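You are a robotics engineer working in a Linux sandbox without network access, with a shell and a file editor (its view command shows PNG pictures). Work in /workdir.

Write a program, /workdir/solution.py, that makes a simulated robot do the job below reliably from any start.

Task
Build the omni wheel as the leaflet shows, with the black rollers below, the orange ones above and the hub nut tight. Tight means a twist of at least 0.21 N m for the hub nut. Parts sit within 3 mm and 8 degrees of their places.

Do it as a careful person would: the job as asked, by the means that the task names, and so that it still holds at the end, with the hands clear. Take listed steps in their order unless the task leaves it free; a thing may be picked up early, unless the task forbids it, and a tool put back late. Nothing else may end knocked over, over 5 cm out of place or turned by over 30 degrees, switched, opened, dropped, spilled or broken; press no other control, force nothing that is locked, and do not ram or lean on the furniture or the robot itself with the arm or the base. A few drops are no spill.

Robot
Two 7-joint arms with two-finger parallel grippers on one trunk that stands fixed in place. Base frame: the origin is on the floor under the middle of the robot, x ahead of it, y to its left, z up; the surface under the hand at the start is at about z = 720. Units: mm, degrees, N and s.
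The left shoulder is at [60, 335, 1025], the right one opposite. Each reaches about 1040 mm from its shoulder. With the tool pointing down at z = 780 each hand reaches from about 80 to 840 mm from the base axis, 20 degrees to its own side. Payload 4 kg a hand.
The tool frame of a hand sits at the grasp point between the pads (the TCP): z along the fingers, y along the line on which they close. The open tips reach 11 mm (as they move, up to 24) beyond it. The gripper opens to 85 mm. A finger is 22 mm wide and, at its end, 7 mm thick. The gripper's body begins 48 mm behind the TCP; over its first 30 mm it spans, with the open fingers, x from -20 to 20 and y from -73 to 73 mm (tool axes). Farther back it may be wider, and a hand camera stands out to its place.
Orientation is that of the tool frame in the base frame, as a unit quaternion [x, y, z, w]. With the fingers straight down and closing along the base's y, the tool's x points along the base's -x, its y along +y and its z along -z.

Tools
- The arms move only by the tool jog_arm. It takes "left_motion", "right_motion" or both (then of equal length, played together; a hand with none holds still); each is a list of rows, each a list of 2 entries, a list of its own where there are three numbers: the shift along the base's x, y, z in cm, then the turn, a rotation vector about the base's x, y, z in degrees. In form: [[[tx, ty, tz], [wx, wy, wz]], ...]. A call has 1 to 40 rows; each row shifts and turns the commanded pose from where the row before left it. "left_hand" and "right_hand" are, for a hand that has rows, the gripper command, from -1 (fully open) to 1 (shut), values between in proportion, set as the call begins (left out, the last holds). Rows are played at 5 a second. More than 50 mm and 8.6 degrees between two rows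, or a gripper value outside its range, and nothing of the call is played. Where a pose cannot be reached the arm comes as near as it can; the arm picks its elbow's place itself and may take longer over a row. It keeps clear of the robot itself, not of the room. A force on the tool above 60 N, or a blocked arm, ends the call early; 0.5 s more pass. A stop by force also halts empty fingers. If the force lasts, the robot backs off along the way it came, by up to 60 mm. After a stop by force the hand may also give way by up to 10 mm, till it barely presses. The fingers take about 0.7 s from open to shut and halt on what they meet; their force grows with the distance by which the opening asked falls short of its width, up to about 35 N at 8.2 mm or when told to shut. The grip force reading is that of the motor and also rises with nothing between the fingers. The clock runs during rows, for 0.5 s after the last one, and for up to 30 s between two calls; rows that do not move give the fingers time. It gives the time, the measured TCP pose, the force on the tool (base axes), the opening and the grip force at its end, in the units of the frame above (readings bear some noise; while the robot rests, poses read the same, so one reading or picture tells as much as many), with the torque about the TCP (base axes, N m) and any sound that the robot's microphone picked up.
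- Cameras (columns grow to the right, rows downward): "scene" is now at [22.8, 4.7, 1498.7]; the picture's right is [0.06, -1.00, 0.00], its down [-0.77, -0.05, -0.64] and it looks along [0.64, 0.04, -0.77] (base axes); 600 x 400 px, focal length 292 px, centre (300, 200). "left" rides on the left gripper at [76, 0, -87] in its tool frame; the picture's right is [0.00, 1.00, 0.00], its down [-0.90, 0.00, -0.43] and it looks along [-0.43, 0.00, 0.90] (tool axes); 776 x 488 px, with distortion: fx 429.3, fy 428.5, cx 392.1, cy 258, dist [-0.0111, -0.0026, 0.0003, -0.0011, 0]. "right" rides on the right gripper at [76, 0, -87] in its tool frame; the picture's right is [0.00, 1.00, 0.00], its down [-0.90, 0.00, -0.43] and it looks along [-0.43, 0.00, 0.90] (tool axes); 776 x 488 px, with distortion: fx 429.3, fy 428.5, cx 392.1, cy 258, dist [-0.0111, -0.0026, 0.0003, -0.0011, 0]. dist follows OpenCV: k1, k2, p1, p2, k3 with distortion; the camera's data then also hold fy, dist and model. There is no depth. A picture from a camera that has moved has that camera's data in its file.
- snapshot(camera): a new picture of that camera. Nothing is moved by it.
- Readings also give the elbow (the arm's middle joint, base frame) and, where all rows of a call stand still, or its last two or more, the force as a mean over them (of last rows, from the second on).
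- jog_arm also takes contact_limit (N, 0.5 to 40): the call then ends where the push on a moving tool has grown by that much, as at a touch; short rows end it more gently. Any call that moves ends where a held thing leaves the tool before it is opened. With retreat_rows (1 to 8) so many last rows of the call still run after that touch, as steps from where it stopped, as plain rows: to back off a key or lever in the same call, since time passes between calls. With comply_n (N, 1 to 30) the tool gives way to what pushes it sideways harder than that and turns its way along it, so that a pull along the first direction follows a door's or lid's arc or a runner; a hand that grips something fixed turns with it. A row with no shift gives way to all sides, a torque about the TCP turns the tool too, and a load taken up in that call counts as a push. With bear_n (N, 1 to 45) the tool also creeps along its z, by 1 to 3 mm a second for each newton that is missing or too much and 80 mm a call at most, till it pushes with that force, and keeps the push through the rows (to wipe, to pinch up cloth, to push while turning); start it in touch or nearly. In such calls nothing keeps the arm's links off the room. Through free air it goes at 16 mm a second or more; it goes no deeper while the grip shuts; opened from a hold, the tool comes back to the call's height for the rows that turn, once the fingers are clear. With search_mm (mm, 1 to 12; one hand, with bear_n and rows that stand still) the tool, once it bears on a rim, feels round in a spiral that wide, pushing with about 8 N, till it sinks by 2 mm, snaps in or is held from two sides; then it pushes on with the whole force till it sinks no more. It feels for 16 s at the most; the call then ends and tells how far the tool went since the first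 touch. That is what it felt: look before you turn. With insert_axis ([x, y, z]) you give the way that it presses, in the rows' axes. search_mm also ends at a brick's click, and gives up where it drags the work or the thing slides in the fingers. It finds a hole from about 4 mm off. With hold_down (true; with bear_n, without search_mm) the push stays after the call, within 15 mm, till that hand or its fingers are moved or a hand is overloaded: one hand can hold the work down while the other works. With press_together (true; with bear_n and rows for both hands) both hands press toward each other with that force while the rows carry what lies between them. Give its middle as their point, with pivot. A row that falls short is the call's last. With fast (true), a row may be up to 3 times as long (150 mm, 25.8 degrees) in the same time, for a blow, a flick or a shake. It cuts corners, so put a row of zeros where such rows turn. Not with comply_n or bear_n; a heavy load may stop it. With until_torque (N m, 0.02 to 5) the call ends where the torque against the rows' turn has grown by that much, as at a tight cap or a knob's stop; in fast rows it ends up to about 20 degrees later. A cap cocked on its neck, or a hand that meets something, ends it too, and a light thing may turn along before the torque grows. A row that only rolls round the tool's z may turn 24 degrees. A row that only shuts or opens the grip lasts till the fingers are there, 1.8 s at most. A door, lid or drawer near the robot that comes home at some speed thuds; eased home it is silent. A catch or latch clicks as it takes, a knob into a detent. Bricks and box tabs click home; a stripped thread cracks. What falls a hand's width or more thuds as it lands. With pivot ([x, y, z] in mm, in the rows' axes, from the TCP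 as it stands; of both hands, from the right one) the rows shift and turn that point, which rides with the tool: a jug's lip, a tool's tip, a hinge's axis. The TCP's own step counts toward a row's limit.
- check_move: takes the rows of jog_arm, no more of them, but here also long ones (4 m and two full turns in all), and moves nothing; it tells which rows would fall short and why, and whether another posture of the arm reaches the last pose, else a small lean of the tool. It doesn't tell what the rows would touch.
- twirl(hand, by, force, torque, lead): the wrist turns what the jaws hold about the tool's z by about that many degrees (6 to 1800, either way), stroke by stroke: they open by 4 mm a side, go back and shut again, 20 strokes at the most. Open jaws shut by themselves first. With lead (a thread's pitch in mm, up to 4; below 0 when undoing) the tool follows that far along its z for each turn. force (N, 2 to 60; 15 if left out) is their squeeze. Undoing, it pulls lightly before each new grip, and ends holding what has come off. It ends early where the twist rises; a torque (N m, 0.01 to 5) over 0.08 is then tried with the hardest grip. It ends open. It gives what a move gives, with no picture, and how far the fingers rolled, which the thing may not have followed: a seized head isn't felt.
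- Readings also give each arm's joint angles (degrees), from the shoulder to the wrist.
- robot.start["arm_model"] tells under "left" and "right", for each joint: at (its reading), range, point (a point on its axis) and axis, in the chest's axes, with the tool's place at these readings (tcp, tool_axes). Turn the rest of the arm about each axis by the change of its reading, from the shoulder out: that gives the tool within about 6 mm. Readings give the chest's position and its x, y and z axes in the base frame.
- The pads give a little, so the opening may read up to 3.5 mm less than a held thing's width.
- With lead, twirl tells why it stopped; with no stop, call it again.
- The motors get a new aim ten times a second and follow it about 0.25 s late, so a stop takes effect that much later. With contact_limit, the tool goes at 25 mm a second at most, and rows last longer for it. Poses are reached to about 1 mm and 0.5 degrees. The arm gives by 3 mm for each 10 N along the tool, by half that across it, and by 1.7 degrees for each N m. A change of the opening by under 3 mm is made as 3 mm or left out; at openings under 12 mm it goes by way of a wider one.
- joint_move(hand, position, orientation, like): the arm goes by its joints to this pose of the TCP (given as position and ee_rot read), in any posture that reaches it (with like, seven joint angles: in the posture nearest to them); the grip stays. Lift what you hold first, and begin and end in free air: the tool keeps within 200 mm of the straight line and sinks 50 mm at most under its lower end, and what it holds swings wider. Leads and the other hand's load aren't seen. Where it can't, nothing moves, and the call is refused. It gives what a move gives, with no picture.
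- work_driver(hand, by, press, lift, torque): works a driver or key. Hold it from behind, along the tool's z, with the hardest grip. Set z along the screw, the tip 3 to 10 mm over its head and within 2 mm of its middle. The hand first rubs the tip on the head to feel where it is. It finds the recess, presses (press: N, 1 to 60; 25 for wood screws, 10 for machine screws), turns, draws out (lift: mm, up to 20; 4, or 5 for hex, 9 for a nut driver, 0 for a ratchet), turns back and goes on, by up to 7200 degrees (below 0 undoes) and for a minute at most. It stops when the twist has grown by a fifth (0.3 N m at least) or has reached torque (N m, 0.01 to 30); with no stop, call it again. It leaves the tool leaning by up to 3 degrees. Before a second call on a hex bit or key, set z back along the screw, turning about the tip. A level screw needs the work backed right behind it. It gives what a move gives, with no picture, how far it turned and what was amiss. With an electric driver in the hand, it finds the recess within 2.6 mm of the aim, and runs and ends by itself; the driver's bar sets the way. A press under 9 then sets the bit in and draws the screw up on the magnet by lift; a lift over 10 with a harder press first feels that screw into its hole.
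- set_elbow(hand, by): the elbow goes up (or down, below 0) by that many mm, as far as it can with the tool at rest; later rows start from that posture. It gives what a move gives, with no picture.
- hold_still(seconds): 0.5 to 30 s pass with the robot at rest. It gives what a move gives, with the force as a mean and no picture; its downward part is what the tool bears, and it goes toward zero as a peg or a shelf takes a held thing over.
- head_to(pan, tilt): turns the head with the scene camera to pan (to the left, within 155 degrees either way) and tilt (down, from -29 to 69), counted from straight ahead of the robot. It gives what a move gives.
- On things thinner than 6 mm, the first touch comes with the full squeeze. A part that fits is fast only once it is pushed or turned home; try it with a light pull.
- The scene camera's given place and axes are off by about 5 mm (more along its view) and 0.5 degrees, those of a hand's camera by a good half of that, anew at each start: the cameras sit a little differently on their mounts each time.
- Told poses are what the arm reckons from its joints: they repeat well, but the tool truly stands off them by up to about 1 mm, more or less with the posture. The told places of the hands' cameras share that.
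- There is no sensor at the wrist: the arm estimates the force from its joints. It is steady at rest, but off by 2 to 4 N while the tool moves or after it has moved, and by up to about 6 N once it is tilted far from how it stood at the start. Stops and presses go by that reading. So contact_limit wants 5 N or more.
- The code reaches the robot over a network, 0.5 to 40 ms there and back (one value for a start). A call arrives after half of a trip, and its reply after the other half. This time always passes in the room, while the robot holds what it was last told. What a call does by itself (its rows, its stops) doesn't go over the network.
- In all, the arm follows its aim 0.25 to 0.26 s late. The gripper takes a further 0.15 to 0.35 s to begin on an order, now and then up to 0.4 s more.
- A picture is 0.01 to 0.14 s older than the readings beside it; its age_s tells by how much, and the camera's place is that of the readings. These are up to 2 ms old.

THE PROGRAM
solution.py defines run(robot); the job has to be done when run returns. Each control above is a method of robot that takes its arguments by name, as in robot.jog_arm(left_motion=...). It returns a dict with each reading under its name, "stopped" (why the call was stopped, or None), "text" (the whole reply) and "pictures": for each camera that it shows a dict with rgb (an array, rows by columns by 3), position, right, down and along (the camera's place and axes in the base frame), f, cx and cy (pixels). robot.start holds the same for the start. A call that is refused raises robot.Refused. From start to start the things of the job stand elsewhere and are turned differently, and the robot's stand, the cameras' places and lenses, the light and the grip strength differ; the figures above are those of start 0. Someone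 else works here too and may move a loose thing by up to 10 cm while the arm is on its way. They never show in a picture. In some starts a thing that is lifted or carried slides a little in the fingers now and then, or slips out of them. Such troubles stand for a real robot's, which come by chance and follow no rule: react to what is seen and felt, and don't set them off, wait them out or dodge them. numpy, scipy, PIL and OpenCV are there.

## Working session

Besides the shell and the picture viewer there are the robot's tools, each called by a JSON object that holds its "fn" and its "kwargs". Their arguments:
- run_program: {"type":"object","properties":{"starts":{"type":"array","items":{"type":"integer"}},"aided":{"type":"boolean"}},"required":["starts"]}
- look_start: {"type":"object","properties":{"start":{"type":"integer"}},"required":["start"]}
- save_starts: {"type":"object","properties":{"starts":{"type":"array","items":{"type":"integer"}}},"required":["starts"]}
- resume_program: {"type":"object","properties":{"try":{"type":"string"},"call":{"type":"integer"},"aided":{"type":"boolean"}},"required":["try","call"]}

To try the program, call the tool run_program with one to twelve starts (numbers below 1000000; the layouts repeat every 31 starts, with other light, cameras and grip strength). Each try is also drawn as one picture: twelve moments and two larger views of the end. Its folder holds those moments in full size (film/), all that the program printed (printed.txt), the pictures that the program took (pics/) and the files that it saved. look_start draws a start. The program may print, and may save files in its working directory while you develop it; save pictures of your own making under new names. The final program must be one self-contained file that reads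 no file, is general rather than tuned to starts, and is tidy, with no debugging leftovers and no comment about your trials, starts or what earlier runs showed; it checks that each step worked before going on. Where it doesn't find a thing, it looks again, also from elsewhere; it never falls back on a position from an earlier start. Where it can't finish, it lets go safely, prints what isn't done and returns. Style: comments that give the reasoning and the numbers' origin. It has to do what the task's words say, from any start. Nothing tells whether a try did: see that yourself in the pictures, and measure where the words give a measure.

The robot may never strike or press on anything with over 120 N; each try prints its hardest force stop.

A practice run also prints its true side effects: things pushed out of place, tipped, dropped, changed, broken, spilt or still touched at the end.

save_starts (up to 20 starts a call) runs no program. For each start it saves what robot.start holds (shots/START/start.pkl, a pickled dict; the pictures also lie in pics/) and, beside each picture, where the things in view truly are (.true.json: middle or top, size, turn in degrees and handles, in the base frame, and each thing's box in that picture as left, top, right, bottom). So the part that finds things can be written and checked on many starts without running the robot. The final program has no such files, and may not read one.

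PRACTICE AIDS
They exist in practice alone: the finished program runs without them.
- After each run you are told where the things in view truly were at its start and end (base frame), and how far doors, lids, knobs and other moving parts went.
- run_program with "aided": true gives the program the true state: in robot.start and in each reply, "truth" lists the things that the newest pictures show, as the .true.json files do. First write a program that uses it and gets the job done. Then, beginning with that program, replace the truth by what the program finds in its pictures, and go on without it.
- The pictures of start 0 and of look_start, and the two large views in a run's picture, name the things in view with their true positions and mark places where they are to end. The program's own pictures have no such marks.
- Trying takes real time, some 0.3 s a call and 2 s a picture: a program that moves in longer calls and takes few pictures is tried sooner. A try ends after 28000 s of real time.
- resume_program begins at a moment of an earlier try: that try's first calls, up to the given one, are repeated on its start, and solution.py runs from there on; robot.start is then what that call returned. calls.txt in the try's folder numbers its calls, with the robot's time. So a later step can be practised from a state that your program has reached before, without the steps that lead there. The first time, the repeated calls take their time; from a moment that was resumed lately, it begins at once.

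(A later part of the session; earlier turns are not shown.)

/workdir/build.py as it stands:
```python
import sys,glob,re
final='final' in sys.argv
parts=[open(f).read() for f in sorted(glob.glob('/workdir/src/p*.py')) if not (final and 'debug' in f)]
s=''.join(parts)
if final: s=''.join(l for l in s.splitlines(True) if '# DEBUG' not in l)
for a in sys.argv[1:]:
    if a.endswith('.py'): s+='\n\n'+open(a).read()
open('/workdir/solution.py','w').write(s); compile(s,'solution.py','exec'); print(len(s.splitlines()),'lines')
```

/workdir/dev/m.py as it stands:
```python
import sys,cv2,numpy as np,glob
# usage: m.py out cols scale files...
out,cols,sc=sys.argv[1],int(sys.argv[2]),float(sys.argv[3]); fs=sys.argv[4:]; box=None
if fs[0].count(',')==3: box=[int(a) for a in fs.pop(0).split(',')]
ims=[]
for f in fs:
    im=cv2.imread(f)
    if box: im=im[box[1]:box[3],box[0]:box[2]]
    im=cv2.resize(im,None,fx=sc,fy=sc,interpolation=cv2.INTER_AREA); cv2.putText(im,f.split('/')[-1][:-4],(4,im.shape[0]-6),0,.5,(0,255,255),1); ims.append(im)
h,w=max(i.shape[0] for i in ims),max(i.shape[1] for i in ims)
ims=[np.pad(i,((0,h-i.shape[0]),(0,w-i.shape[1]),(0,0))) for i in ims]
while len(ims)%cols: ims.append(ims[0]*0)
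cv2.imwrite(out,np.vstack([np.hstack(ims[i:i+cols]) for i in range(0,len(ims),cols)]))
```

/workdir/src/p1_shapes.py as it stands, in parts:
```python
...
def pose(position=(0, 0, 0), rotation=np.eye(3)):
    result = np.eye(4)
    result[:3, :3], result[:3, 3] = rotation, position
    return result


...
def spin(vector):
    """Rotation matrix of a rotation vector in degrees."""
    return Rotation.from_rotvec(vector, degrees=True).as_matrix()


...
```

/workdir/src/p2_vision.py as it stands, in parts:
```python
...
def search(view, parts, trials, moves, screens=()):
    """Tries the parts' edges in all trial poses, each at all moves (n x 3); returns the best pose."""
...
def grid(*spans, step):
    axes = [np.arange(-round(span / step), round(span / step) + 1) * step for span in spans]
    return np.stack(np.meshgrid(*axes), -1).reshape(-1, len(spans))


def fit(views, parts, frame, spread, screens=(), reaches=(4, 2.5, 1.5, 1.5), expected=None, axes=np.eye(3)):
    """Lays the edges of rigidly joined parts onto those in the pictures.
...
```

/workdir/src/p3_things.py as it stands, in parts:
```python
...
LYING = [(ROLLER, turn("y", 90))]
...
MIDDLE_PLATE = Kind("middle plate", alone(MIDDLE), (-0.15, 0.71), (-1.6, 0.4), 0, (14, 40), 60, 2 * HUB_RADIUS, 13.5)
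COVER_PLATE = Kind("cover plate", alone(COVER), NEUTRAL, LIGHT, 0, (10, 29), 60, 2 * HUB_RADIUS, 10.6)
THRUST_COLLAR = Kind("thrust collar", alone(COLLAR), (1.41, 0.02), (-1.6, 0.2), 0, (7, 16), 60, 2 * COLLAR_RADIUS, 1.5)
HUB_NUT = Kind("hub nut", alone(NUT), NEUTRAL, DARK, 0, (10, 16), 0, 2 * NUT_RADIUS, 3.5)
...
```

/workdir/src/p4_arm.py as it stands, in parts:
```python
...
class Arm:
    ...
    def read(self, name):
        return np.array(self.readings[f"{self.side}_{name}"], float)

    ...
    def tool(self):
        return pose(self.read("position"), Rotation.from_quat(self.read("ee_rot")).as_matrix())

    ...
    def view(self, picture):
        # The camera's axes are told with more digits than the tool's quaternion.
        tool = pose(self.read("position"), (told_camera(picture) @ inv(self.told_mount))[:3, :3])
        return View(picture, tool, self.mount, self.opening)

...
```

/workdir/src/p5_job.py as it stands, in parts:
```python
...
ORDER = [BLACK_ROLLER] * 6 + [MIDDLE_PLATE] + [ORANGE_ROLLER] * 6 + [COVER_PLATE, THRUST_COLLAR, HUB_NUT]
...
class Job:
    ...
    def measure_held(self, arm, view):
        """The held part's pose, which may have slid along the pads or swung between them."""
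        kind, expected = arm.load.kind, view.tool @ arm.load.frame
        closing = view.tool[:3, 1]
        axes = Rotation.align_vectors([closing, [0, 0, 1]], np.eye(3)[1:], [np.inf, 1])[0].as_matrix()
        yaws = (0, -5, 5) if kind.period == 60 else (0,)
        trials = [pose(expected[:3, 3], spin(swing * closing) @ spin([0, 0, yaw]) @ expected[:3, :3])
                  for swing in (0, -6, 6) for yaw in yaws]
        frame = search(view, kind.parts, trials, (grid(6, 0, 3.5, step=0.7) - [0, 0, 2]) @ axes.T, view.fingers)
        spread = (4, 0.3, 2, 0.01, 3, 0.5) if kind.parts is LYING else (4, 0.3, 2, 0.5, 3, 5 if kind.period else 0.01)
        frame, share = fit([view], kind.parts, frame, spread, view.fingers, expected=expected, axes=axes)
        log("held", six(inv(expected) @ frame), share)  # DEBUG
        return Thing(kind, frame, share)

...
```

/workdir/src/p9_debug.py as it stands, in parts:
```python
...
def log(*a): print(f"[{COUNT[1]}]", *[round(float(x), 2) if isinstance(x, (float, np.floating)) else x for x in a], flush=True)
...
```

{"fn": "run_program", "kwargs": {"starts": [0,2,4,6]}}

```text
start 0: the program ran to its end; ended at 244 s after 120 calls; force stops 0; side effects: none; picture: runs/014_start0/film.png
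truly, at the start (base frame, mm): black roller middle [565.0, 115.0, 750.0], turned -90.0 degrees; black roller middle [565.0, 175.0, 750.0], turned -90.0 degrees; black roller middle [565.0, 235.0, 750.0], turned -90.0 degrees; black roller middle [637.0, 115.0, 750.0], turned -90.0 degrees; black roller middle [637.0, 175.0, 750.0], turned -90.0 degrees; black roller middle [637.0, 235.0, 750.0], turned -90.0 degrees; orange roller middle [565.0, -135.0, 750.0], turned -90.0 degrees; orange roller middle [565.0, -195.0, 750.0], turned -90.0 degrees; orange roller middle [565.0, -255.0, 750.0], turned -90.0 degrees; orange roller middle [637.0, -135.0, 750.0], turned -90.0 degrees; orange roller middle [637.0, -195.0, 750.0], turned -90.0 degrees; orange roller middle [637.0, -255.0, 750.0], turned -90.0 degrees; middle plate middle [747.0, 170.0, 752.0], turned -90.0 degrees; cover plate middle [747.0, -190.0, 748.0], turned -90.0 degrees; thrust collar middle [762.0, 38.0, 744.0], turned -90.0 degrees; hub nut middle [762.0, -58.0, 747.0], turned -90.0 degrees
truly, at the end (base frame, mm): black roller middle [565.0, 115.0, 750.0], turned -90.0 degrees; black roller middle [565.0, 175.0, 750.0], turned -90.0 degrees; black roller middle [565.0, 235.0, 750.0], turned -90.0 degrees; black roller middle [637.0, 115.0, 750.0], turned -90.0 degrees; black roller middle [637.0, 175.0, 750.0], turned -90.0 degrees; black roller middle [637.0, 235.0, 750.0], turned -90.0 degrees; orange roller middle [565.0, -135.0, 750.0], turned -90.0 degrees; orange roller middle [565.0, -195.0, 750.0], turned -90.0 degrees; orange roller middle [565.0, -255.0, 750.0], turned -90.0 degrees; orange roller middle [637.0, -135.0, 750.0], turned -90.0 degrees; orange roller middle [637.0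, -195.0, 750.0], turned -90.0 degrees; orange roller middle [637.0, -254.0, 750.0], turned -91.0 degrees; middle plate middle [747.0, 171.0, 752.0], turned -90.0 degrees; cover plate middle [749.0, -251.0, 748.0], turned -96.0 degrees; thrust collar middle [763.0, 39.0, 744.0], turned -90.0 degrees; hub nut middle [762.0, -58.0, 747.0], turned -90.0 degrees
d [-0.22  0.12  0.04 -0.09 -0.07 -1.66] 0.82
[19] o 27.3
[23] ---- cover plate -14 0.04
[25] seen cover plate [ 746.89 -190.19  739.93   -0.06   -0.09   -1.55] 0.86
[28] gripped -0.41 27.3 [-0.06 -0.32 -0.07  0.    0.08 -0.31]
[28] F [-0.6 -1.7  2.4]
[29] held [-0.28  0.12 -0.03 -0.06 -0.04 -1.03] 0.85
[31] held [-0.26  0.08 -0.07 -0.08  0.04 -1.09] 0.87
[31] o 27.3
[34] held [-0.28  0.11 -0.   -0.05 -0.04 -1.11] 0.88
[34] o 27.3
[38] ---- cover plate -5 0.42
[40] seen cover plate [ 747.22 -190.6   740.14   -0.12   -0.03   57.27] 0.85
[43] gripped 0.45 27.3 [-0.7  -0.38 -0.19 -0.17  0.12 -0.21]
[43] F [-0.7 -0.5  1.7]
[44] held [-0.29  0.03  0.07 -0.11 -0.09 -1.96] 0.81
[46] held [-0.33 -0.    0.01 -0.19  0.11 -5.15] 0.49
[46] o 27.3
[49] held [-0.29  0.04  0.1  -0.06 -0.1  -1.97] 0.81
[49] o 27.3
[53] ---- middle plate -14 0.04
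[56] seen middle plate [747.57 169.85 740.6   -0.11  -0.16  -0.24] 0.79
[59] gripped 0.72 28.1 [-0.5  -0.19 -0.72 -0.17 -0.18 -0.11]
[59] F [ 0.5  2.9 -0.1]
[60] held [ 0.06 -0.07  0.19 -0.12 -0.24 -0.03] 0.79
[62] held [ 0.11 -0.03  0.18 -0.1  -0.26 -0.02] 0.77
[62] o 28.1
[65] held [ 0.08 -0.04  0.16 -0.07 -0.22 -0.03] 0.79
[65] o 28.1
[69] ---- thrust collar 25 0.04
[71] seen thrust collar [761.72  37.55 740.13  -0.    -0.01  -0.64] 0.92
[74] gripped 0.05 32.0 [ 0.64 -0.13 -0.09 -0.1  -0.04  0.04]
[74] F [0.8 2.5 0.9]
[75] held [-0.69  1.14 -2.64  4.45  2.57  0.32] 0.88
[77] held [-0.61  1.01 -2.16  3.36  1.86 -1.1 ] 0.78
[77] o 32.0
[80] held [-0.05  0.14 -0.58  0.12  0.06  0.03] 0.93
[80] o 32.0
[84] ---- cover plate -5 0.42
[87] seen cover plate [ 741.02 -199.28  740.07    0.03    0.01   48.35] 0.07
[87] TROUBLE the cover plate is no longer where it was [ 748.7 -191.7  805.1]
[90] ---- orange roller 33 1.28
[92] seen orange roller [ 636.61 -255.    750.33   -0.     -0.04   -0.1 ] 0.75
[95] gripped 0.25 17.9 [ 0.8   0.2   0.34  0.05  0.1  -0.08]
[95] F [ 0.6 -1.3  2.3]
[96] held [-0.26 -0.12  0.6  -0.    1.08 -0.09] 0.71
[98] held [-0.19 -0.27  0.45 -0.01  0.85 -0.57] 0.73
[98] o 17.9
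[101] held [-0.29 -0.13  0.52 -0.    1.22  0.07] 0.79
[101] o 17.9
[105] ---- cover plate -5 0.3
[107] seen cover plate [ 748.74 -250.    739.82   -0.11   -0.01   56.17] 0.83
[110] gripped -0.42 27.3 [-0.73 -0.34  0.29  0.03 -0.4  -0.02]
[110] F [-0.2 -2.   2. ]
[111] held [-0.05  0.02  0.15 -0.1   0.1  -2.09] 0.8
[113] held [-0.06  0.02  0.04 -0.02  0.18 -5.27] 0.49
[113] o 27.3
[116] held [-0.06  0.06  0.2  -0.06  0.11 -2.13] 0.81
[116] o 27.3

start 2: the program ran to its end; ended at 244 s after 120 calls; force stops 0; side effects: none; picture: runs/014_start2/film.png
truly, at the start (base frame, mm): black roller middle [565.0, 115.0, 750.0], turned -90.0 degrees; black roller middle [565.0, 175.0, 750.0], turned -90.0 degrees; black roller middle [565.0, 235.0, 750.0], turned -90.0 degrees; black roller middle [637.0, 115.0, 750.0], turned -90.0 degrees; black roller middle [637.0, 175.0, 750.0], turned -90.0 degrees; black roller middle [637.0, 235.0, 750.0], turned -90.0 degrees; orange roller middle [565.0, -135.0, 750.0], turned -90.0 degrees; orange roller middle [565.0, -195.0, 750.0], turned -90.0 degrees; orange roller middle [565.0, -255.0, 750.0], turned -90.0 degrees; orange roller middle [637.0, -135.0, 750.0], turned -90.0 degrees; orange roller middle [637.0, -195.0, 750.0], turned -90.0 degrees; orange roller middle [637.0, -255.0, 750.0], turned -90.0 degrees; middle plate middle [747.0, 170.0, 752.0], turned -90.0 degrees; cover plate middle [747.0, -190.0, 748.0], turned -90.0 degrees; thrust collar middle [762.0, 38.0, 744.0], turned -90.0 degrees; hub nut middle [762.0, -58.0, 747.0], turned -90.0 degrees
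truly, at the end (base frame, mm): black roller middle [565.0, 115.0, 750.0], turned -90.0 degrees; black roller middle [565.0, 175.0, 750.0], turned -90.0 degrees; black roller middle [565.0, 235.0, 750.0], turned -90.0 degrees; black roller middle [637.0, 115.0, 750.0], turned -90.0 degrees; black roller middle [637.0, 175.0, 750.0], turned -90.0 degrees; black roller middle [637.0, 235.0, 750.0], turned -90.0 degrees; orange roller middle [565.0, -135.0, 750.0], turned -90.0 degrees; orange roller middle [565.0, -195.0, 750.0], turned -90.0 degrees; orange roller middle [565.0, -255.0, 750.0], turned -90.0 degrees; orange roller middle [637.0, -135.0, 750.0], turned -90.0 degrees; orange roller middle [637.0, -195.0, 750.0], turned -90.0 degrees; orange roller middle [692.0, -252.0, 750.0], turned -81.0 degrees; middle plate middle [747.0, 170.0, 752.0], turned -90.0 degrees; cover plate middle [749.0, -190.0, 748.0], turned -91.0 degrees; thrust collar middle [763.0, 38.0, 744.0], turned -90.0 degrees; hub nut middle [762.0, -58.0, 747.0], turned -90.0 degrees
eld [ 0.01  0.01  0.06 -0.02 -0.36 -0.05] 0.79
[19] o 27.7
[23] ---- cover plate -14 0.04
[25] seen cover plate [ 747.98 -190.58  740.06   -0.06   -0.21   -0.21] 0.84
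[28] gripped 0.06 27.7 [-0.12 -0.25 -0.44 -0.22 -0.08 -0.35]
[28] F [ 0.   1.6 -0.9]
[29] held [ 0.04 -0.02 -0.07  0.03 -0.27  0.04] 0.83
[31] held [ 0.12 -0.06 -0.13 -0.02 -0.24 -0.04] 0.86
[31] o 27.7
[34] held [ 0.07 -0.03 -0.06  0.05 -0.31 -0.11] 0.82
[34] o 27.7
[38] ---- cover plate -5 0.48
[40] seen cover plate [ 748.09 -190.68  739.67   -0.07   -0.2    -0.88] 0.79
[43] gripped 0.12 27.7 [-0.11 -0.   -0.01 -0.14  0.48 -0.12]
[43] F [ 1.5  2.1 -0.1]
[44] held [-0.15  0.05  0.22  0.04 -0.26 -0.06] 0.78
[46] held [-0.16  0.06  0.22 -0.09 -0.12 -0.17] 0.8
[46] o 27.7
[49] held [-0.15  0.06  0.22  0.08 -0.26 -0.13] 0.82
[49] o 27.7
[53] ---- middle plate -14 0.04
[56] seen middle plate [747.56 169.26 739.83  -0.06  -0.11  -0.22] 0.75
[59] gripped -0.21 28.1 [-0.14 -0.02  0.25  0.09 -0.23 -0.13]
[59] F [-0.7  1.4  3.1]
[60] held [ 0.16  0.06  0.16 -0.04 -0.28  0.03] 0.74
[62] held [ 0.21  0.11  0.12 -0.02 -0.31  0.03] 0.72
[62] o 28.1
[65] held [ 0.18  0.09  0.11 -0.02 -0.26  0.03] 0.73
[65] o 28.1
[69] ---- thrust collar 25 0.04
[71] seen thrust collar [761.27  36.76 739.43   0.     0.     0.48] 0.83
[74] gripped 0.15 32.0 [ 0.66  0.14 -0.74  0.01  0.07  0.02]
[74] F [-2.3  0.3  4.9]
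[75] held [-0.46 -0.05 -1.33  0.01  1.19 -0.32] 0.84
[77] held [-0.14 -0.02 -0.8   0.01 -0.63 -0.83] 0.75
[77] o 32.0
[80] held [ 0.04 -0.03 -0.38 -0.09 -0.51 -0.52] 0.9
[80] o 32.0
[84] ---- cover plate -5 0.47
[87] seen cover plate [ 748.87 -190.11  739.73   -0.08   -0.23   -1.11] 0.81
[90] gripped 0.16 27.7 [-0.13 -0.19 -0.45 -0.35 -0.06  0.14]
[90] F [1.1 1.9 1.8]
[91] held [-0.42  0.08  0.26  0.05 -0.26  0.13] 0.79
[93] held [-0.46  0.08  0.27 -0.1  -0.1   0.01] 0.8
[93] o 27.7
[96] held [-0.44  0.09  0.28  0.07 -0.23  0.01] 0.79
[96] o 27.7
[100] ---- orange roller 33 1.24
[102] seen orange roller [ 640.3  -252.13  750.25    0.     -0.     91.65] 0.24
[102] TROUBLE the orange roller is no longer where it was [ 632.4 -255.6  799.7]
[105] ---- cover plate -5 0.47
[107] seen cover plate [ 749.47 -189.88  739.81   -0.08   -0.23   -1.32] 0.81
[110] gripped -0.51 27.7 [-0.06 -0.13  0.12 -0.22  0.03  0.27]
[110] F [0.6 1.5 0.9]
[111] held [-0.3   0.1  -0.03  0.03 -0.33 -0.11] 0.79
[113] held [-0.3   0.08 -0.05 -0.07 -0.27 -0.23] 0.82
[113] o 27.7
[116] held [-0.33  0.1  -0.03  0.07 -0.32 -0.21] 0.8
[116] o 27.7

start 4: the program ran to its end; ended at 256 s after 122 calls; force stops 0; side effects: none; picture: runs/014_start4/film.png
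truly, at the start (base frame, mm): black roller middle [565.0, 215.0, 750.0], turned -90.0 degrees; black roller middle [565.0, 275.0, 750.0], turned -90.0 degrees; black roller middle [565.0, 335.0, 750.0], turned -90.0 degrees; black roller middle [637.0, 215.0, 750.0], turned -90.0 degrees; black roller middle [637.0, 275.0, 750.0], turned -90.0 degrees; black roller middle [637.0, 335.0, 750.0], turned -90.0 degrees; orange roller middle [565.0, -35.0, 750.0], turned -90.0 degrees; orange roller middle [565.0, -95.0, 750.0], turned -90.0 degrees; orange roller middle [565.0, -155.0, 750.0], turned -90.0 degrees; orange roller middle [637.0, -35.0, 750.0], turned -90.0 degrees; orange roller middle [637.0, -95.0, 750.0], turned -90.0 degrees; orange roller middle [637.0, -155.0, 750.0], turned -90.0 degrees; middle plate middle [747.0, 270.0, 752.0], turned -90.0 degrees; cover plate middle [747.0, -90.0, 748.0], turned -90.0 degrees; thrust collar middle [762.0, 138.0, 744.0], turned -90.0 degrees; hub nut middle [762.0, 42.0, 747.0], turned -90.0 degrees
truly, at the end (base frame, mm): black roller middle [565.0, 215.0, 750.0], turned -90.0 degrees; black roller middle [565.0, 275.0, 750.0], turned -90.0 degrees; black roller middle [565.0, 335.0, 750.0], turned -90.0 degrees; black roller middle [637.0, 215.0, 750.0], turned -90.0 degrees; black roller middle [637.0, 275.0, 750.0], turned -90.0 degrees; black roller middle [637.0, 335.0, 750.0], turned -90.0 degrees; orange roller middle [565.0, -35.0, 750.0], turned -90.0 degrees; orange roller middle [565.0, -95.0, 750.0], turned -90.0 degrees; orange roller middle [565.0, -155.0, 750.0], turned -90.0 degrees; orange roller middle [638.0, -34.0, 750.0], turned -90.0 degrees; orange roller middle [637.0, -95.0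, 750.0], turned -90.0 degrees; orange roller middle [637.0, -155.0, 750.0], turned -90.0 degrees; middle plate middle [747.0, 269.0, 752.0], turned -93.0 degrees; cover plate middle [749.0, -86.0, 748.0], turned -90.0 degrees; thrust collar middle [762.0, 138.0, 744.0], turned -88.0 degrees; hub nut middle [762.0, 42.0, 747.0], turned -90.0 degrees
o 28.1
[23] ---- cover plate -14 0.54
[25] seen cover plate [748.05 -90.07 739.45   0.09  -0.16  -0.04] 0.85
[28] gripped -0.13 28.1 [ 0.11 -0.03 -0.3   0.1  -0.14 -0.05]
[28] F [ 0.8 -1.   2.6]
[29] held [-0.27  0.02 -0.06  0.06 -0.24  0.05] 0.86
[30] TROUBLE the cover plate slipped out of the fingers [731.2 -88.7 862.1]
[33] ---- cover plate -5 3.1
[35] seen cover plate [749.76 -87.   739.07   0.02  -0.23  -0.42] 0.84
[38] gripped -0.07 28.1 [ 0.39 -0.4  -1.06 -0.01  0.07  0.15]
[38] F [0.8 0.2 1.4]
[39] held [-0.37  0.01  0.15  0.06 -0.26  0.04] 0.84
[41] held [-0.4  -0.    0.21 -0.01 -0.2   0.03] 0.84
[41] o 28.1
[44] held [-0.4   0.01  0.16  0.03 -0.28  0.05] 0.87
[44] o 28.1
[48] ---- middle plate -14 0.04
[51] seen middle plate [747.49 270.42 739.71  -0.01   0.04  -0.05] 0.74
[54] gripped -0.69 28.1 [ 0.59 -0.47  0.05 -0.1   0.06 -0.19]
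[54] F [-0.2  2.1  1.3]
[55] held [-0.08 -0.07  0.04  0.   -0.04 -0.02] 0.76
[57] held [-0.39 -0.22 -1.67  0.21 -0.23 -2.99] 0.74
[57] o 28.1
[60] held [-0.43 -0.24 -1.67  0.18 -0.16 -3.03] 0.74
[60] o 28.1
[64] ---- thrust collar 25 0.03
[66] seen thrust collar [761.86 137.87 739.75  -0.02   0.02   0.47] 0.86
[69] gripped -0.07 31.1 [ 0.31 -0.08 -0.77  0.07 -0.1   0.07]
[69] F [0.1 1.7 0.8]
[70] held [-0.9   0.66 -1.9   3.29  3.9   1.35] 0.87
[72] held [-0.91  0.71 -2.37  2.68  3.22  0.16] 0.9
[72] o 31.1
[75] held [-0.17  0.11 -0.68  0.87  1.09  1.05] 0.89
[75] o 31.1
[79] ---- cover plate -5 3.27
[82] seen cover plate [750.1  -87.75 739.15   0.04  -0.18  -0.44] 0.84
[85] gripped -0.95 28.1 [-0.28  0.16 -0.02  0.22  0.07  0.12]
[85] F [2.7 2.2 1. ]
[86] held [-0.31  0.04  0.16 -0.04 -0.23  0.03] 0.85
[87] TROUBLE the cover plate slipped out of the fingers [724.6 -86.  862.4]
[90] ---- orange roller 33 0.07
[93] seen orange roller [636.82 -35.54 749.54  -0.    -0.03  -0.32] 0.74
[96] gripped -0.06 18.0 [ 0.37  0.39  0.43 -0.04 -0.37  0.03]
[96] F [ 0.1  1.9 -2.2]
[97] held [-0.11  0.34  1.59  0.    0.49  0.2 ] 0.76
[99] held [ 0.03  0.26  0.85  0.    0.58 -0.12] 0.87
[99] o 18.0
[102] held [-0.08  0.3   1.13  0.    0.75 -0.06] 0.79
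[102] o 18.0
[106] ---- cover plate -5 3.22
[109] seen cover plate [749.4  -86.09 739.14   0.03  -0.17  -0.23] 0.86
[112] gripped 0.45 28.1 [-0.02 -0.31 -0.45  0.1  -0.04 -0.  ]
[112] F [ 0.9 -0.4  1.1]
[113] held [-0.08  0.01  0.38 -0.07 -0.26  0.15] 0.86
[115] held [-0.09  0.01  0.42 -0.01 -0.15  0.14] 0.83
[115] o 28.1
[118] held [-0.08  0.01  0.37 -0.09 -0.27  0.15] 0.87
[118] o 28.1

start 6: the program ran to its end; ended at 274 s after 130 calls; force stops 0; side effects: none; picture: runs/014_start6/film.png
truly, at the start (base frame, mm): black roller middle [565.0, 165.0, 750.0], turned -90.0 degrees; black roller middle [565.0, 225.0, 750.0], turned -90.0 degrees; black roller middle [565.0, 285.0, 750.0], turned -90.0 degrees; black roller middle [637.0, 165.0, 750.0], turned -90.0 degrees; black roller middle [637.0, 225.0, 750.0], turned -90.0 degrees; black roller middle [637.0, 285.0, 750.0], turned -90.0 degrees; orange roller middle [565.0, -85.0, 750.0], turned -90.0 degrees; orange roller middle [565.0, -145.0, 750.0], turned -90.0 degrees; orange roller middle [565.0, -205.0, 750.0], turned -90.0 degrees; orange roller middle [637.0, -85.0, 750.0], turned -90.0 degrees; orange roller middle [637.0, -145.0, 750.0], turned -90.0 degrees; orange roller middle [637.0, -205.0, 750.0], turned -90.0 degrees; middle plate middle [747.0, 220.0, 752.0], turned -90.0 degrees; cover plate middle [747.0, -140.0, 748.0], turned -90.0 degrees; thrust collar middle [762.0, 88.0, 744.0], turned -90.0 degrees; hub nut middle [762.0, -8.0, 747.0], turned -90.0 degrees
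truly, at the end (base frame, mm): black roller middle [565.0, 165.0, 750.0], turned -90.0 degrees; black roller middle [565.0, 225.0, 750.0], turned -90.0 degrees; black roller middle [565.0, 285.0, 750.0], turned -90.0 degrees; black roller middle [637.0, 165.0, 750.0], turned -90.0 degrees; black roller middle [637.0, 225.0, 750.0], turned -90.0 degrees; black roller middle [637.0, 285.0, 750.0], turned -90.0 degrees; orange roller middle [565.0, -85.0, 750.0], turned -90.0 degrees; orange roller middle [565.0, -145.0, 750.0], turned -90.0 degrees; orange roller middle [565.0, -205.0, 750.0], turned -90.0 degrees; orange roller middle [637.0, -85.0, 750.0], turned -90.0 degrees; orange roller middle [637.0, -145.0, 750.0], turned -90.0 degrees; orange roller middle [637.0, -204.0, 750.0], turned -90.0 degrees; middle plate middle [746.0, 220.0, 752.0], turned -90.0 degrees; cover plate middle [750.0, -137.0, 748.0], turned -101.0 degrees; thrust collar middle [763.0, 87.0, 744.0], turned -86.0 degrees; hub nut middle [762.0, -8.0, 747.0], turned -90.0 degrees
27.2 [-0.09 -0.2  -0.28  0.31  0.09  0.01]
[26] F [-0.6 -1.8  0. ]
[27] held [ 0.21 -0.43 -0.16 -0.27  0.03 -2.21] 0.86
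[29] held [ 0.19 -0.43 -0.19 -0.18  0.1  -2.26] 0.88
[29] o 27.2
[32] held [ 0.21 -0.44 -0.16 -0.27  0.02 -2.25] 0.87
[32] o 27.2
[36] ---- cover plate -5 1.18
[38] seen cover plate [ 748.44 -138.66  739.96   -0.21   -0.07   54.19] 0.83
[41] gripped 0.14 27.2 [ 0.07  0.35 -0.34  0.14  0.02 -0.25]
[41] F [-0.4 -0.5  1.1]
[42] held [ 0.21 -0.42 -0.   -0.31 -0.12 -1.72] 0.83
[44] held [ 0.19 -0.42 -0.02 -0.17  0.04 -1.84] 0.87
[44] o 27.2
[47] held [ 0.2  -0.4  -0.   -0.24 -0.07 -1.78] 0.81
[47] o 27.2
[51] ---- middle plate -14 0.04
[54] seen middle plate [747.02 220.5  739.99  -0.03   0.02  -0.01] 0.85
[57] gripped 0.32 28.0 [ 1.34  0.07 -0.57  0.16  0.01 -0.17]
[57] F [ 0.3  0.1 -0.3]
[58] held [ 0.04  0.1   0.13 -0.04  0.04 -0.06] 0.81
[60] held [ 0.06  0.11  0.13 -0.05  0.03 -0.05] 0.83
[60] o 28.0
[63] held [ 0.07  0.13  0.11 -0.03  0.04 -0.06] 0.81
[63] o 28.0
[67] ---- thrust collar 25 0.03
[69] seen thrust collar [761.91  88.42 740.14  -0.01  -0.     0.32] 0.92
[72] gripped 0.04 31.2 [-0.18  1.38 -0.35  0.11  0.01 -0.07]
[72] F [ 0.  -0.6  1.9]
[73] held [-1.33 -0.53 -2.45 -1.93  5.26  2.19] 0.92
[75] held [-1.3  -0.47 -2.56 -1.65  4.52  2.14] 0.91
[75] o 31.2
[78] held [-0.09  0.01 -0.59  0.17 -0.45  2.2 ] 0.8
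[78] o 31.2
[82] ---- cover plate -5 1.24
[85] seen cover plate [ 748.9  -138.08  740.03   -0.23   -0.12   52.2 ] 0.85
[88] gripped -0.14 27.6 [ 0.82  0.01  0.17  0.18 -0.   -0.01]
[88] F [-0.6 -1.8 -0.5]
[89] held [ 0.05  0.36 -0.14 -0.27 -0.06  0.12] 0.8
[91] held [ 0.04  0.33 -0.2  -0.17  0.11 -0.  ] 0.84
[91] o 27.6
[94] held [ 0.04  0.61 -0.16 -0.22 -0.12 -1.01] 0.81
[94] o 27.6
[98] ---- orange roller 33 0.59
[101] seen orange roller [ 637.13 -205.04  750.06   -0.     -0.04   -0.1 ] 0.77
[104] gripped -0.48 18.8 [-0.15 -0.53  0.48 -0.26 -0.01  0.18]
[104] F [0.4 0.  0.5]
[105] held [0.09 0.14 0.6  0.   0.49 0.02] 0.71
[107] held [ 0.12  0.22  0.25  0.    0.73 -0.08] 0.76
[107] o 18.8
[110] held [0.11 0.2  0.33 0.   0.55 0.05] 0.69
[110] o 18.8
[114] ---- cover plate -5 1.27
[117] seen cover plate [ 748.96 -137.59  739.8    -0.22   -0.06   50.97] 0.83
[120] gripped 0.09 27.2 [-0.47  0.13 -0.25  0.04  0.13 -0.04]
[120] F [-0.3 -0.6 -0.7]
[121] held [ 0.18 -0.72  0.43 -0.33  0.05 -5.19] 0.48
[123] held [ 0.13 -0.65  0.43 -0.09  0.1  -5.03] 0.5
[123] o 27.2
[126] held [ 0.16 -0.7   0.47 -0.28  0.06 -5.11] 0.48
[126] o 27.2
```

```bash
cd /workdir && ls runs/014_start6/*.jpg | tr '\n' ' '; python3 dev/m.py pics/m.png 3 1.0 500,380,1100,900 runs/014_start6/v02[0-2]_*.jpg runs/014_start0/v02[0-2]_*.jpg
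```

```text
runs/014_start6/v001_notice.jpg runs/014_start6/v002_notice.jpg runs/014_start6/v003_pick.jpg runs/014_start6/v004_closed.jpg runs/014_start6/v005_away.jpg runs/014_start6/v006_notice.jpg runs/014_start6/v007_pick.jpg runs/014_start6/v008_closed.jpg runs/014_start6/v009_away.jpg runs/014_start6/v010_back.jpg runs/014_start6/v011_pick.jpg runs/014_start6/v012_closed.jpg runs/014_start6/v013_away.jpg runs/014_start6/v014_back.jpg runs/014_start6/v015_pick.jpg runs/014_start6/v016_closed.jpg runs/014_start6/v017_away.jpg runs/014_start6/v018_back.jpg runs/014_start6/v019_pick.jpg runs/014_start6/v020_closed.jpg runs/014_start6/v021_away.jpg runs/014_start6/v022_back.jpg runs/014_start6/v023_pick.jpg runs/014_start6/v024_closed.jpg runs/014_start6/v025_away.jpg runs/014_start6/v026_back.jpg runs/014_start6/v027_pick.jpg runs/014_start6/v028_closed.jpg runs/014_start6/v029_away.jpg runs/014_start6/v030_back.jpg runs/014_start6/v031_pick.jpg runs/014_start6/v032_closed.jpg runs/014_start6/v033_away.jpg runs/014_start6/v034_back.jpg 
```

View /workdir/pics/m.png

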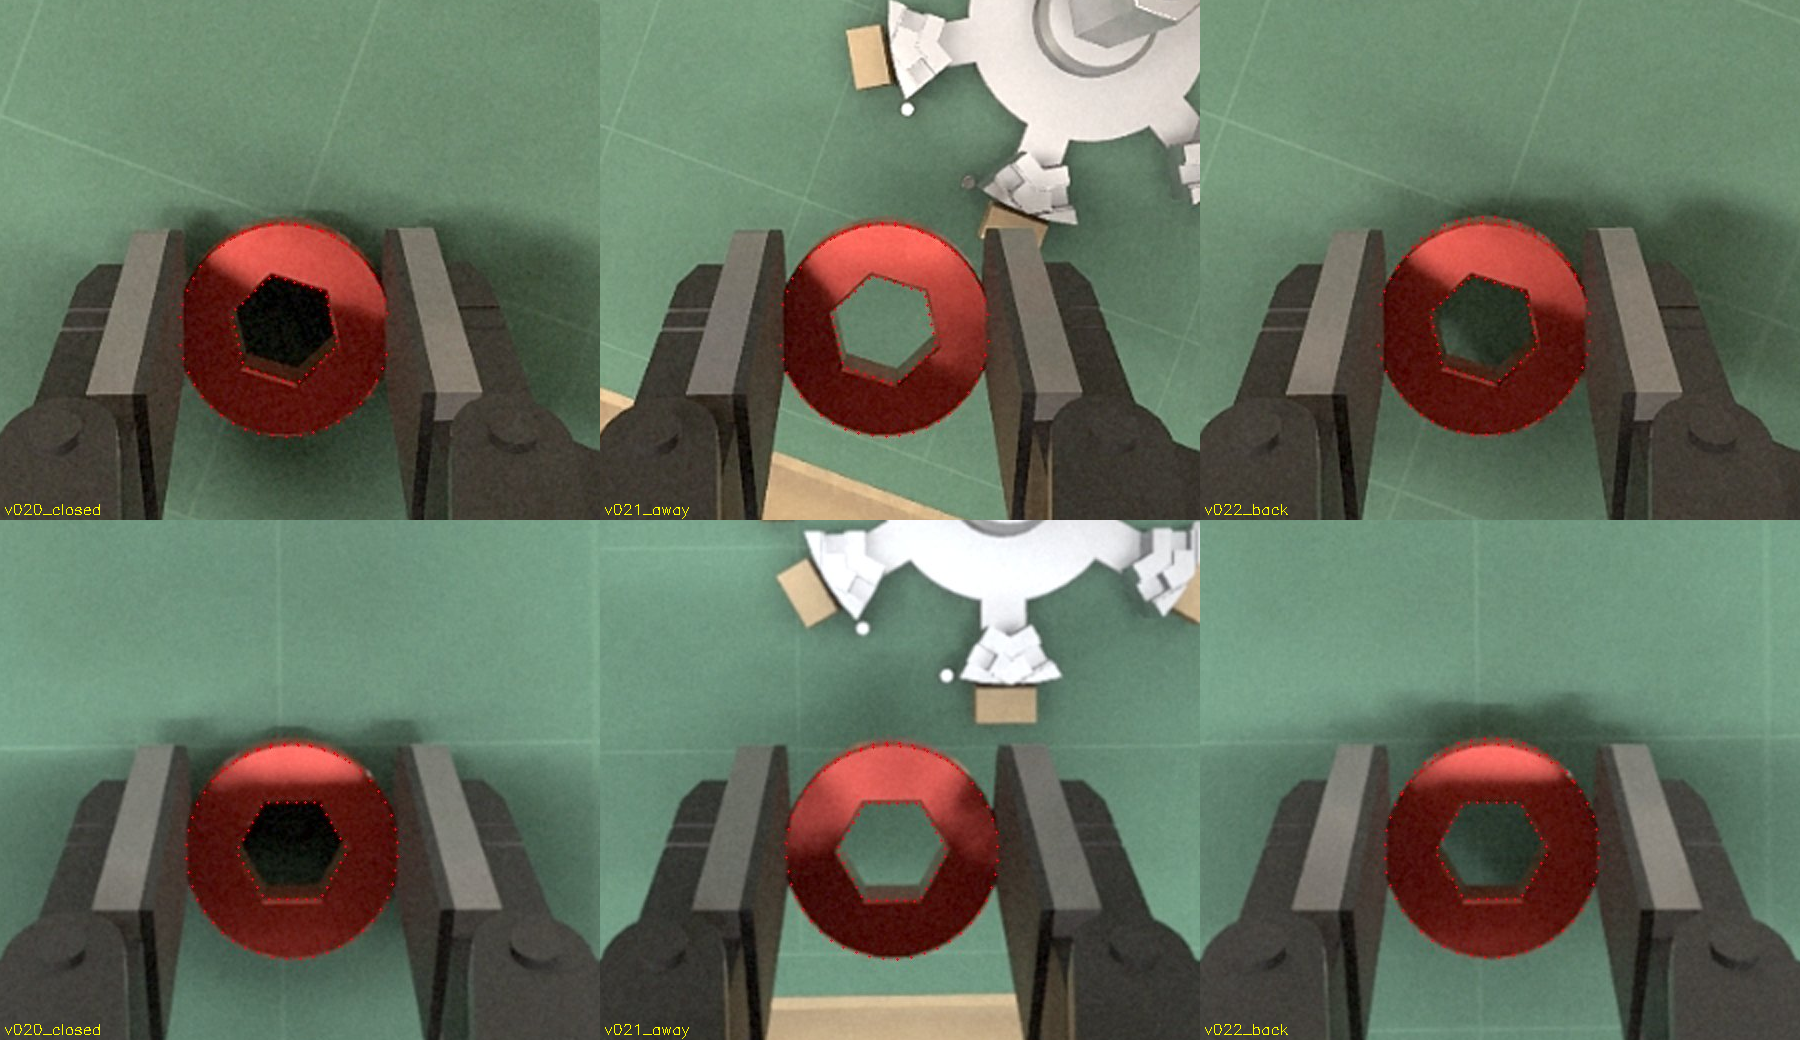

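```bash
cd /workdir && python3 - <<'EOF'
s=open('src/p5_job.py').read()
old=s[s.index("        yaws = (0, -5, 5) if"):s.index("        log(\"held\"")]
new='''        swings = (0,) if kind in (THRUST_COLLAR, HUB_NUT) else (0, -5, 5)
        yaws = np.arange(-7.5, 8, 2.5) if kind.period == 60 else (0,)
        trials = [pose(expected[:3, 3], spin(swing * closing) @ spin([0, 0, yaw]) @ expected[:3, :3])
                  for swing in swings for yaw in yaws]
        found = search(view, kind.parts, trials, (grid(4, 0, 4, step=0.5) + [0, 0, 3]) @ view.tool[:3, :3].T, view.fingers)
        spread = (4, 0.3, 2, 0.01, 3, 0.5) if kind.parts is LYING else (4, 0.3, 2, 0.5, 3 if len(swings) > 1 else 0.3, 5 if kind.period else 0.01)
        frame, share = max((fit([view], kind.parts, guess, spread, view.fingers, expected=expected, axes=axes)
                            for guess in (expected, found)), key=lambda result: result[1])
'''
s=s.replace(old,new)
open('src/p5_job.py','w').write(s)
EOF
cat > dev/x2.py <<'EOF'
ORDER[:] = [MIDDLE_PLATE, COVER_PLATE, THRUST_COLLAR, HUB_NUT]
EOF
python3 build.py dev/x2.py
```

```text
1240 lines
```

{"fn": "run_program", "kwargs": {"starts": [1,2]}}

```text
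start 1: the program ran to its end; ended at 378 s after 109 calls; force stops 0; side effects: none; picture: runs/015_start1/film.png
truly, at the start (base frame, mm): black roller middle [515.0, 115.0, 750.0], turned -90.0 degrees; black roller middle [515.0, 175.0, 750.0], turned -90.0 degrees; black roller middle [515.0, 235.0, 750.0], turned -90.0 degrees; black roller middle [587.0, 115.0, 750.0], turned -90.0 degrees; black roller middle [587.0, 175.0, 750.0], turned -90.0 degrees; black roller middle [587.0, 235.0, 750.0], turned -90.0 degrees; orange roller middle [515.0, -135.0, 750.0], turned -90.0 degrees; orange roller middle [515.0, -195.0, 750.0], turned -90.0 degrees; orange roller middle [515.0, -255.0, 750.0], turned -90.0 degrees; orange roller middle [587.0, -135.0, 750.0], turned -90.0 degrees; orange roller middle [587.0, -195.0, 750.0], turned -90.0 degrees; orange roller middle [587.0, -255.0, 750.0], turned -90.0 degrees; middle plate middle [697.0, 170.0, 752.0], turned -90.0 degrees; cover plate middle [697.0, -190.0, 748.0], turned -90.0 degrees; thrust collar middle [712.0, 38.0, 744.0], turned -90.0 degrees; hub nut middle [712.0, -58.0, 747.0], turned -90.0 degrees
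truly, at the end (base frame, mm): black roller middle [515.0, 115.0, 750.0], turned -90.0 degrees; black roller middle [515.0, 175.0, 750.0], turned -90.0 degrees; black roller middle [515.0, 235.0, 750.0], turned -90.0 degrees; black roller middle [587.0, 115.0, 750.0], turned -90.0 degrees; black roller middle [587.0, 175.0, 750.0], turned -90.0 degrees; black roller middle [587.0, 235.0, 750.0], turned -90.0 degrees; orange roller middle [515.0, -135.0, 750.0], turned -90.0 degrees; orange roller middle [515.0, -195.0, 750.0], turned -90.0 degrees; orange roller middle [515.0, -255.0, 750.0], turned -90.0 degrees; orange roller middle [587.0, -135.0, 750.0], turned -90.0 degrees; orange roller middle [587.0, -195.0, 750.0], turned -90.0 degrees; orange roller middle [587.0, -255.0, 750.0], turned -90.0 degrees; middle plate middle [592.0, -10.0, 767.0], turned -89.0 degrees; cover plate middle [592.0, -10.0, 788.0], turned -89.0 degrees; thrust collar middle [592.0, -10.0, 800.0], turned -89.0 degrees; hub nut middle [592.0, -10.0, 812.0], turned -114.0 degrees
 [0.868, -0.496, -0.003, -0.004]
right_wrist_force: [-1.1, -0.5, 0.0]
right_mean force: [-1.06, -0.45, 0.04 [-0.61  0.97 -5.8 ]
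[101] nut [-1.16  1.08 69.46 -0.02 -0.02 -0.42] 0.79
[102] time: 289.1
left_position: [330.7, 499.6, 938.9]
left_ee_rot: [0.708, -0.706, -0.002, -0.002]
left_wrist_force: [-0.5, 0.6, -0.7]
left_mean force: [-0.51, 0.57, -0.7]
left_moment: [-0.13, -0.19, 0.07]
left_opening: 85.2
left_finger_force: 0.1
left_joint angles: [-59.9, 12.0, -32.7, 117.2, 8.4, 52.8, 112.7]
left_elbow: [97.0, 405.9, 1437.0]
right_position: [592.3, -9.9, 835.0]
right_ee_rot: [0.869, -0.495, -0.001, -0.011]
right_wrist_force: [-0.8, -0.4, -0.6]
right_mean force: [-0.87, -0.3, -0.55 [-1.21  0.77 -7.1 ]
[103] nut [-1.45  0.72 67.87 -0.07 -0.06 -0.42] 0.76
[104] time: 352.2
left_position: [330.7, 499.7, 938.9]
left_ee_rot: [0.708, -0.706, -0.002, -0.002]
left_wrist_force: [-0.1, 0.3, -0.6]
left_mean force: [-0.06, 0.28, -0.6]
left_moment: [-0.13, -0.05, 0.09]
left_opening: 85.2
left_finger_force: 0.0
left_joint angles: [-59.9, 12.0, -32.6, 117.2, 8.4, 52.8, 112.7]
left_elbow: [97.0, 405.9, 1437.0]
right_position: [592.0, -9.5, 834.8]
right_ee_rot: [0.869, -0.495, 0.001, -0.011]
right_wrist_force: [-1.0, -1.2, 0.4]
right_mean force: [-1.23, -1.67, 0.6]
r [-1.51  1.17 -7.3 ]
[105] nut [-1.72  1.03 64.7  -0.02 -0.01 -0.42] 0.9
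[106] time: 365.5
left_position: [330.7, 499.6, 938.9]
left_ee_rot: [0.708, -0.706, -0.002, -0.002]
left_wrist_force: [-0.1, 0.2, -0.5]
left_mean force: [-0.16, 0.19, -0.56]
left_moment: [-0.11, -0.06, 0.11]
left_opening: 85.2
left_finger_force: 0.0
left_joint angles: [-59.9, 12.0, -32.6, 117.2, 8.4, 52.8, 112.7]
left_elbow: [97.0, 405.9, 1437.0]
right_position: [591.8, -9.2, 834.9]
right_ee_rot: [0.774, -0.633, -0.002, -0.01]
right_wrist_force: [-0.2, -2.8, 0.3]
right_mean force: [-0.36, -2.62, 0.51] [-1.71  1.47 -7.2 ]
[107] nut [-1.81  1.09 64.61 -0.02 -0.   -0.42] 0.91
[108] time: 377.6
left_position: [330.7, 499.6, 938.9]
left_ee_rot: [0.708, -0.706, -0.002, -0.002]
left_wrist_force: [-0.3, 0.2, -0.6]
left_mean force: [-0.24, 0.17, -0.59]
left_moment: [-0.12, -0.07, 0.12]
left_opening: 85.2
left_finger_force: 0.0
left_joint angles: [-59.9, 12.0, -32.6, 117.2, 8.4, 52.8, 112.7]
left_elbow: [97.0, 405.9, 1437.0]
right_position: [592.1, -8.9, 835.1]
right_ee_rot: [0.735, -0.677, -0.002, -0.01]
right_wrist_force: [-2.3, -1.8, -0.2]
right_mean force: [-2.17, -1.84, -0.2 [-1.41  1.77 -7.  ]
[109] nut [-1.5   0.96 64.63 -0.02  0.01 -0.42] 0.92

start 2: the program ran to its end; ended at 423 s after 121 calls; force stops 0; side effects: none; picture: runs/015_start2/film.png
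truly, at the start (base frame, mm): black roller middle [565.0, 115.0, 750.0], turned -90.0 degrees; black roller middle [565.0, 175.0, 750.0], turned -90.0 degrees; black roller middle [565.0, 235.0, 750.0], turned -90.0 degrees; black roller middle [637.0, 115.0, 750.0], turned -90.0 degrees; black roller middle [637.0, 175.0, 750.0], turned -90.0 degrees; black roller middle [637.0, 235.0, 750.0], turned -90.0 degrees; orange roller middle [565.0, -135.0, 750.0], turned -90.0 degrees; orange roller middle [565.0, -195.0, 750.0], turned -90.0 degrees; orange roller middle [565.0, -255.0, 750.0], turned -90.0 degrees; orange roller middle [637.0, -135.0, 750.0], turned -90.0 degrees; orange roller middle [637.0, -195.0, 750.0], turned -90.0 degrees; orange roller middle [637.0, -255.0, 750.0], turned -90.0 degrees; middle plate middle [747.0, 170.0, 752.0], turned -90.0 degrees; cover plate middle [747.0, -190.0, 748.0], turned -90.0 degrees; thrust collar middle [762.0, 38.0, 744.0], turned -90.0 degrees; hub nut middle [762.0, -58.0, 747.0], turned -90.0 degrees
truly, at the end (base frame, mm): black roller middle [565.0, 115.0, 750.0], turned -90.0 degrees; black roller middle [565.0, 175.0, 750.0], turned -90.0 degrees; black roller middle [565.0, 235.0, 750.0], turned -90.0 degrees; black roller middle [637.0, 115.0, 750.0], turned -90.0 degrees; black roller middle [637.0, 175.0, 750.0], turned -90.0 degrees; black roller middle [637.0, 235.0, 750.0], turned -90.0 degrees; orange roller middle [565.0, -135.0, 750.0], turned -90.0 degrees; orange roller middle [565.0, -195.0, 750.0], turned -90.0 degrees; orange roller middle [565.0, -255.0, 750.0], turned -90.0 degrees; orange roller middle [637.0, -135.0, 750.0], turned -90.0 degrees; orange roller middle [637.0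, -195.0, 750.0], turned -90.0 degrees; orange roller middle [637.0, -255.0, 750.0], turned -90.0 degrees; middle plate middle [642.0, -10.0, 767.0], turned -90.0 degrees; cover plate middle [642.0, -10.0, 788.0], turned -90.0 degrees; thrust collar middle [642.0, -10.0, 800.0], turned -90.0 degrees; hub nut middle [642.0, -10.0, 812.0], turned -107.0 degrees
1, -0.339, 0.0, 0.002]
right_wrist_force: [1.3, 1.1, -1.2]
right_mean force: [1.42, 0.97, -1.18]
right_mom [ 0.03 -0.08 -5.21]
[113] nut [-0.69 -0.31 69.16 -0.04 -0.03  0.14] 0.78
[114] time: 335.2
left_position: [328.7, 499.4, 939.9]
left_ee_rot: [0.708, -0.706, -0.001, 0.001]
left_wrist_force: [-0.2, 0.3, 1.5]
left_mean force: [-0.11, 0.41, 1.55]
left_moment: [0.09, -0.09, -0.08]
left_opening: 84.6
left_finger_force: 0.1
left_joint angles: [-28.0, 9.2, 5.0, 118.2, -0.9, 52.8, 123.3]
left_elbow: [117.0, 365.9, 1440.0]
right_position: [642.5, -9.8, 835.4]
right_ee_rot: [0.941, -0.34, 0.0, 0.009]
right_wrist_force: [1.2, 1.9, 0.6]
right_mean force: [1.22, 1.9, 0.68]
right_moment [ 0.03  0.12 -6.81]
[115] nut [-0.56 -0.63 67.15 -0.08 -0.06  0.14] 0.73
[116] time: 396.9
left_position: [328.7, 499.4, 939.9]
left_ee_rot: [0.708, -0.706, -0.001, 0.001]
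left_wrist_force: [-0.1, -0.2, 2.5]
left_mean force: [-0.02, 0.01, 2.52]
left_moment: [0.07, -0.09, -0.02]
left_opening: 84.6
left_finger_force: 0.0
left_joint angles: [-28.0, 9.2, 5.0, 118.2, -0.9, 52.8, 123.3]
left_elbow: [117.0, 365.9, 1440.0]
right_position: [642.5, -9.4, 833.9]
right_ee_rot: [0.94, -0.34, -0.003, 0.015]
right_wrist_force: [2.1, 0.8, -2.0]
right_mean force: [1.84, 0.6, -1.83]
right_m [ 0.03  0.52 -8.31]
[117] nut [-0.97 -0.19 64.17 -0.04 -0.04  0.14] 0.89
[118] time: 409.4
left_position: [328.7, 499.4, 939.9]
left_ee_rot: [0.708, -0.706, -0.001, 0.001]
left_wrist_force: [0.1, 0.0, 2.6]
left_mean force: [-0.04, 0.03, 2.51]
left_moment: [0.06, -0.08, -0.01]
left_opening: 84.6
left_finger_force: 0.1
left_joint angles: [-28.0, 9.2, 5.0, 118.2, -0.9, 52.8, 123.3]
left_elbow: [117.0, 365.9, 1440.0]
right_position: [643.0, -9.0, 834.0]
right_ee_rot: [0.882, -0.471, -0.001, 0.014]
right_wrist_force: [2.1, 0.0, 0.1]
right_mean force: [1.95, 0.13, -0.13]
right_m [ 0.53  0.92 -8.21]
[119] nut [-0.99  0.34 63.95 -0.03 -0.01  0.14] 0.88
[120] time: 422.5
left_position: [328.7, 499.4, 939.9]
left_ee_rot: [0.708, -0.706, -0.001, 0.001]
left_wrist_force: [0.0, 0.2, 2.6]
left_mean force: [-0.01, 0.07, 2.56]
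left_moment: [0.03, -0.08, -0.02]
left_opening: 84.6
left_finger_force: 0.0
left_joint angles: [-28.0, 9.2, 5.0, 118.2, -0.9, 52.8, 123.3]
left_elbow: [117.0, 365.9, 1440.0]
right_position: [642.4, -8.7, 834.4]
right_ee_rot: [0.764, -0.645, 0.003, 0.013]
right_wrist_force: [-0.7, 1.3, 0.6]
right_mean force: [-0.71, 1.19, 0.58]
right_m [-0.07  1.22 -7.81]
[121] nut [-0.68  0.33 64.28 -0.03  0.02  0.14] 0.93
```

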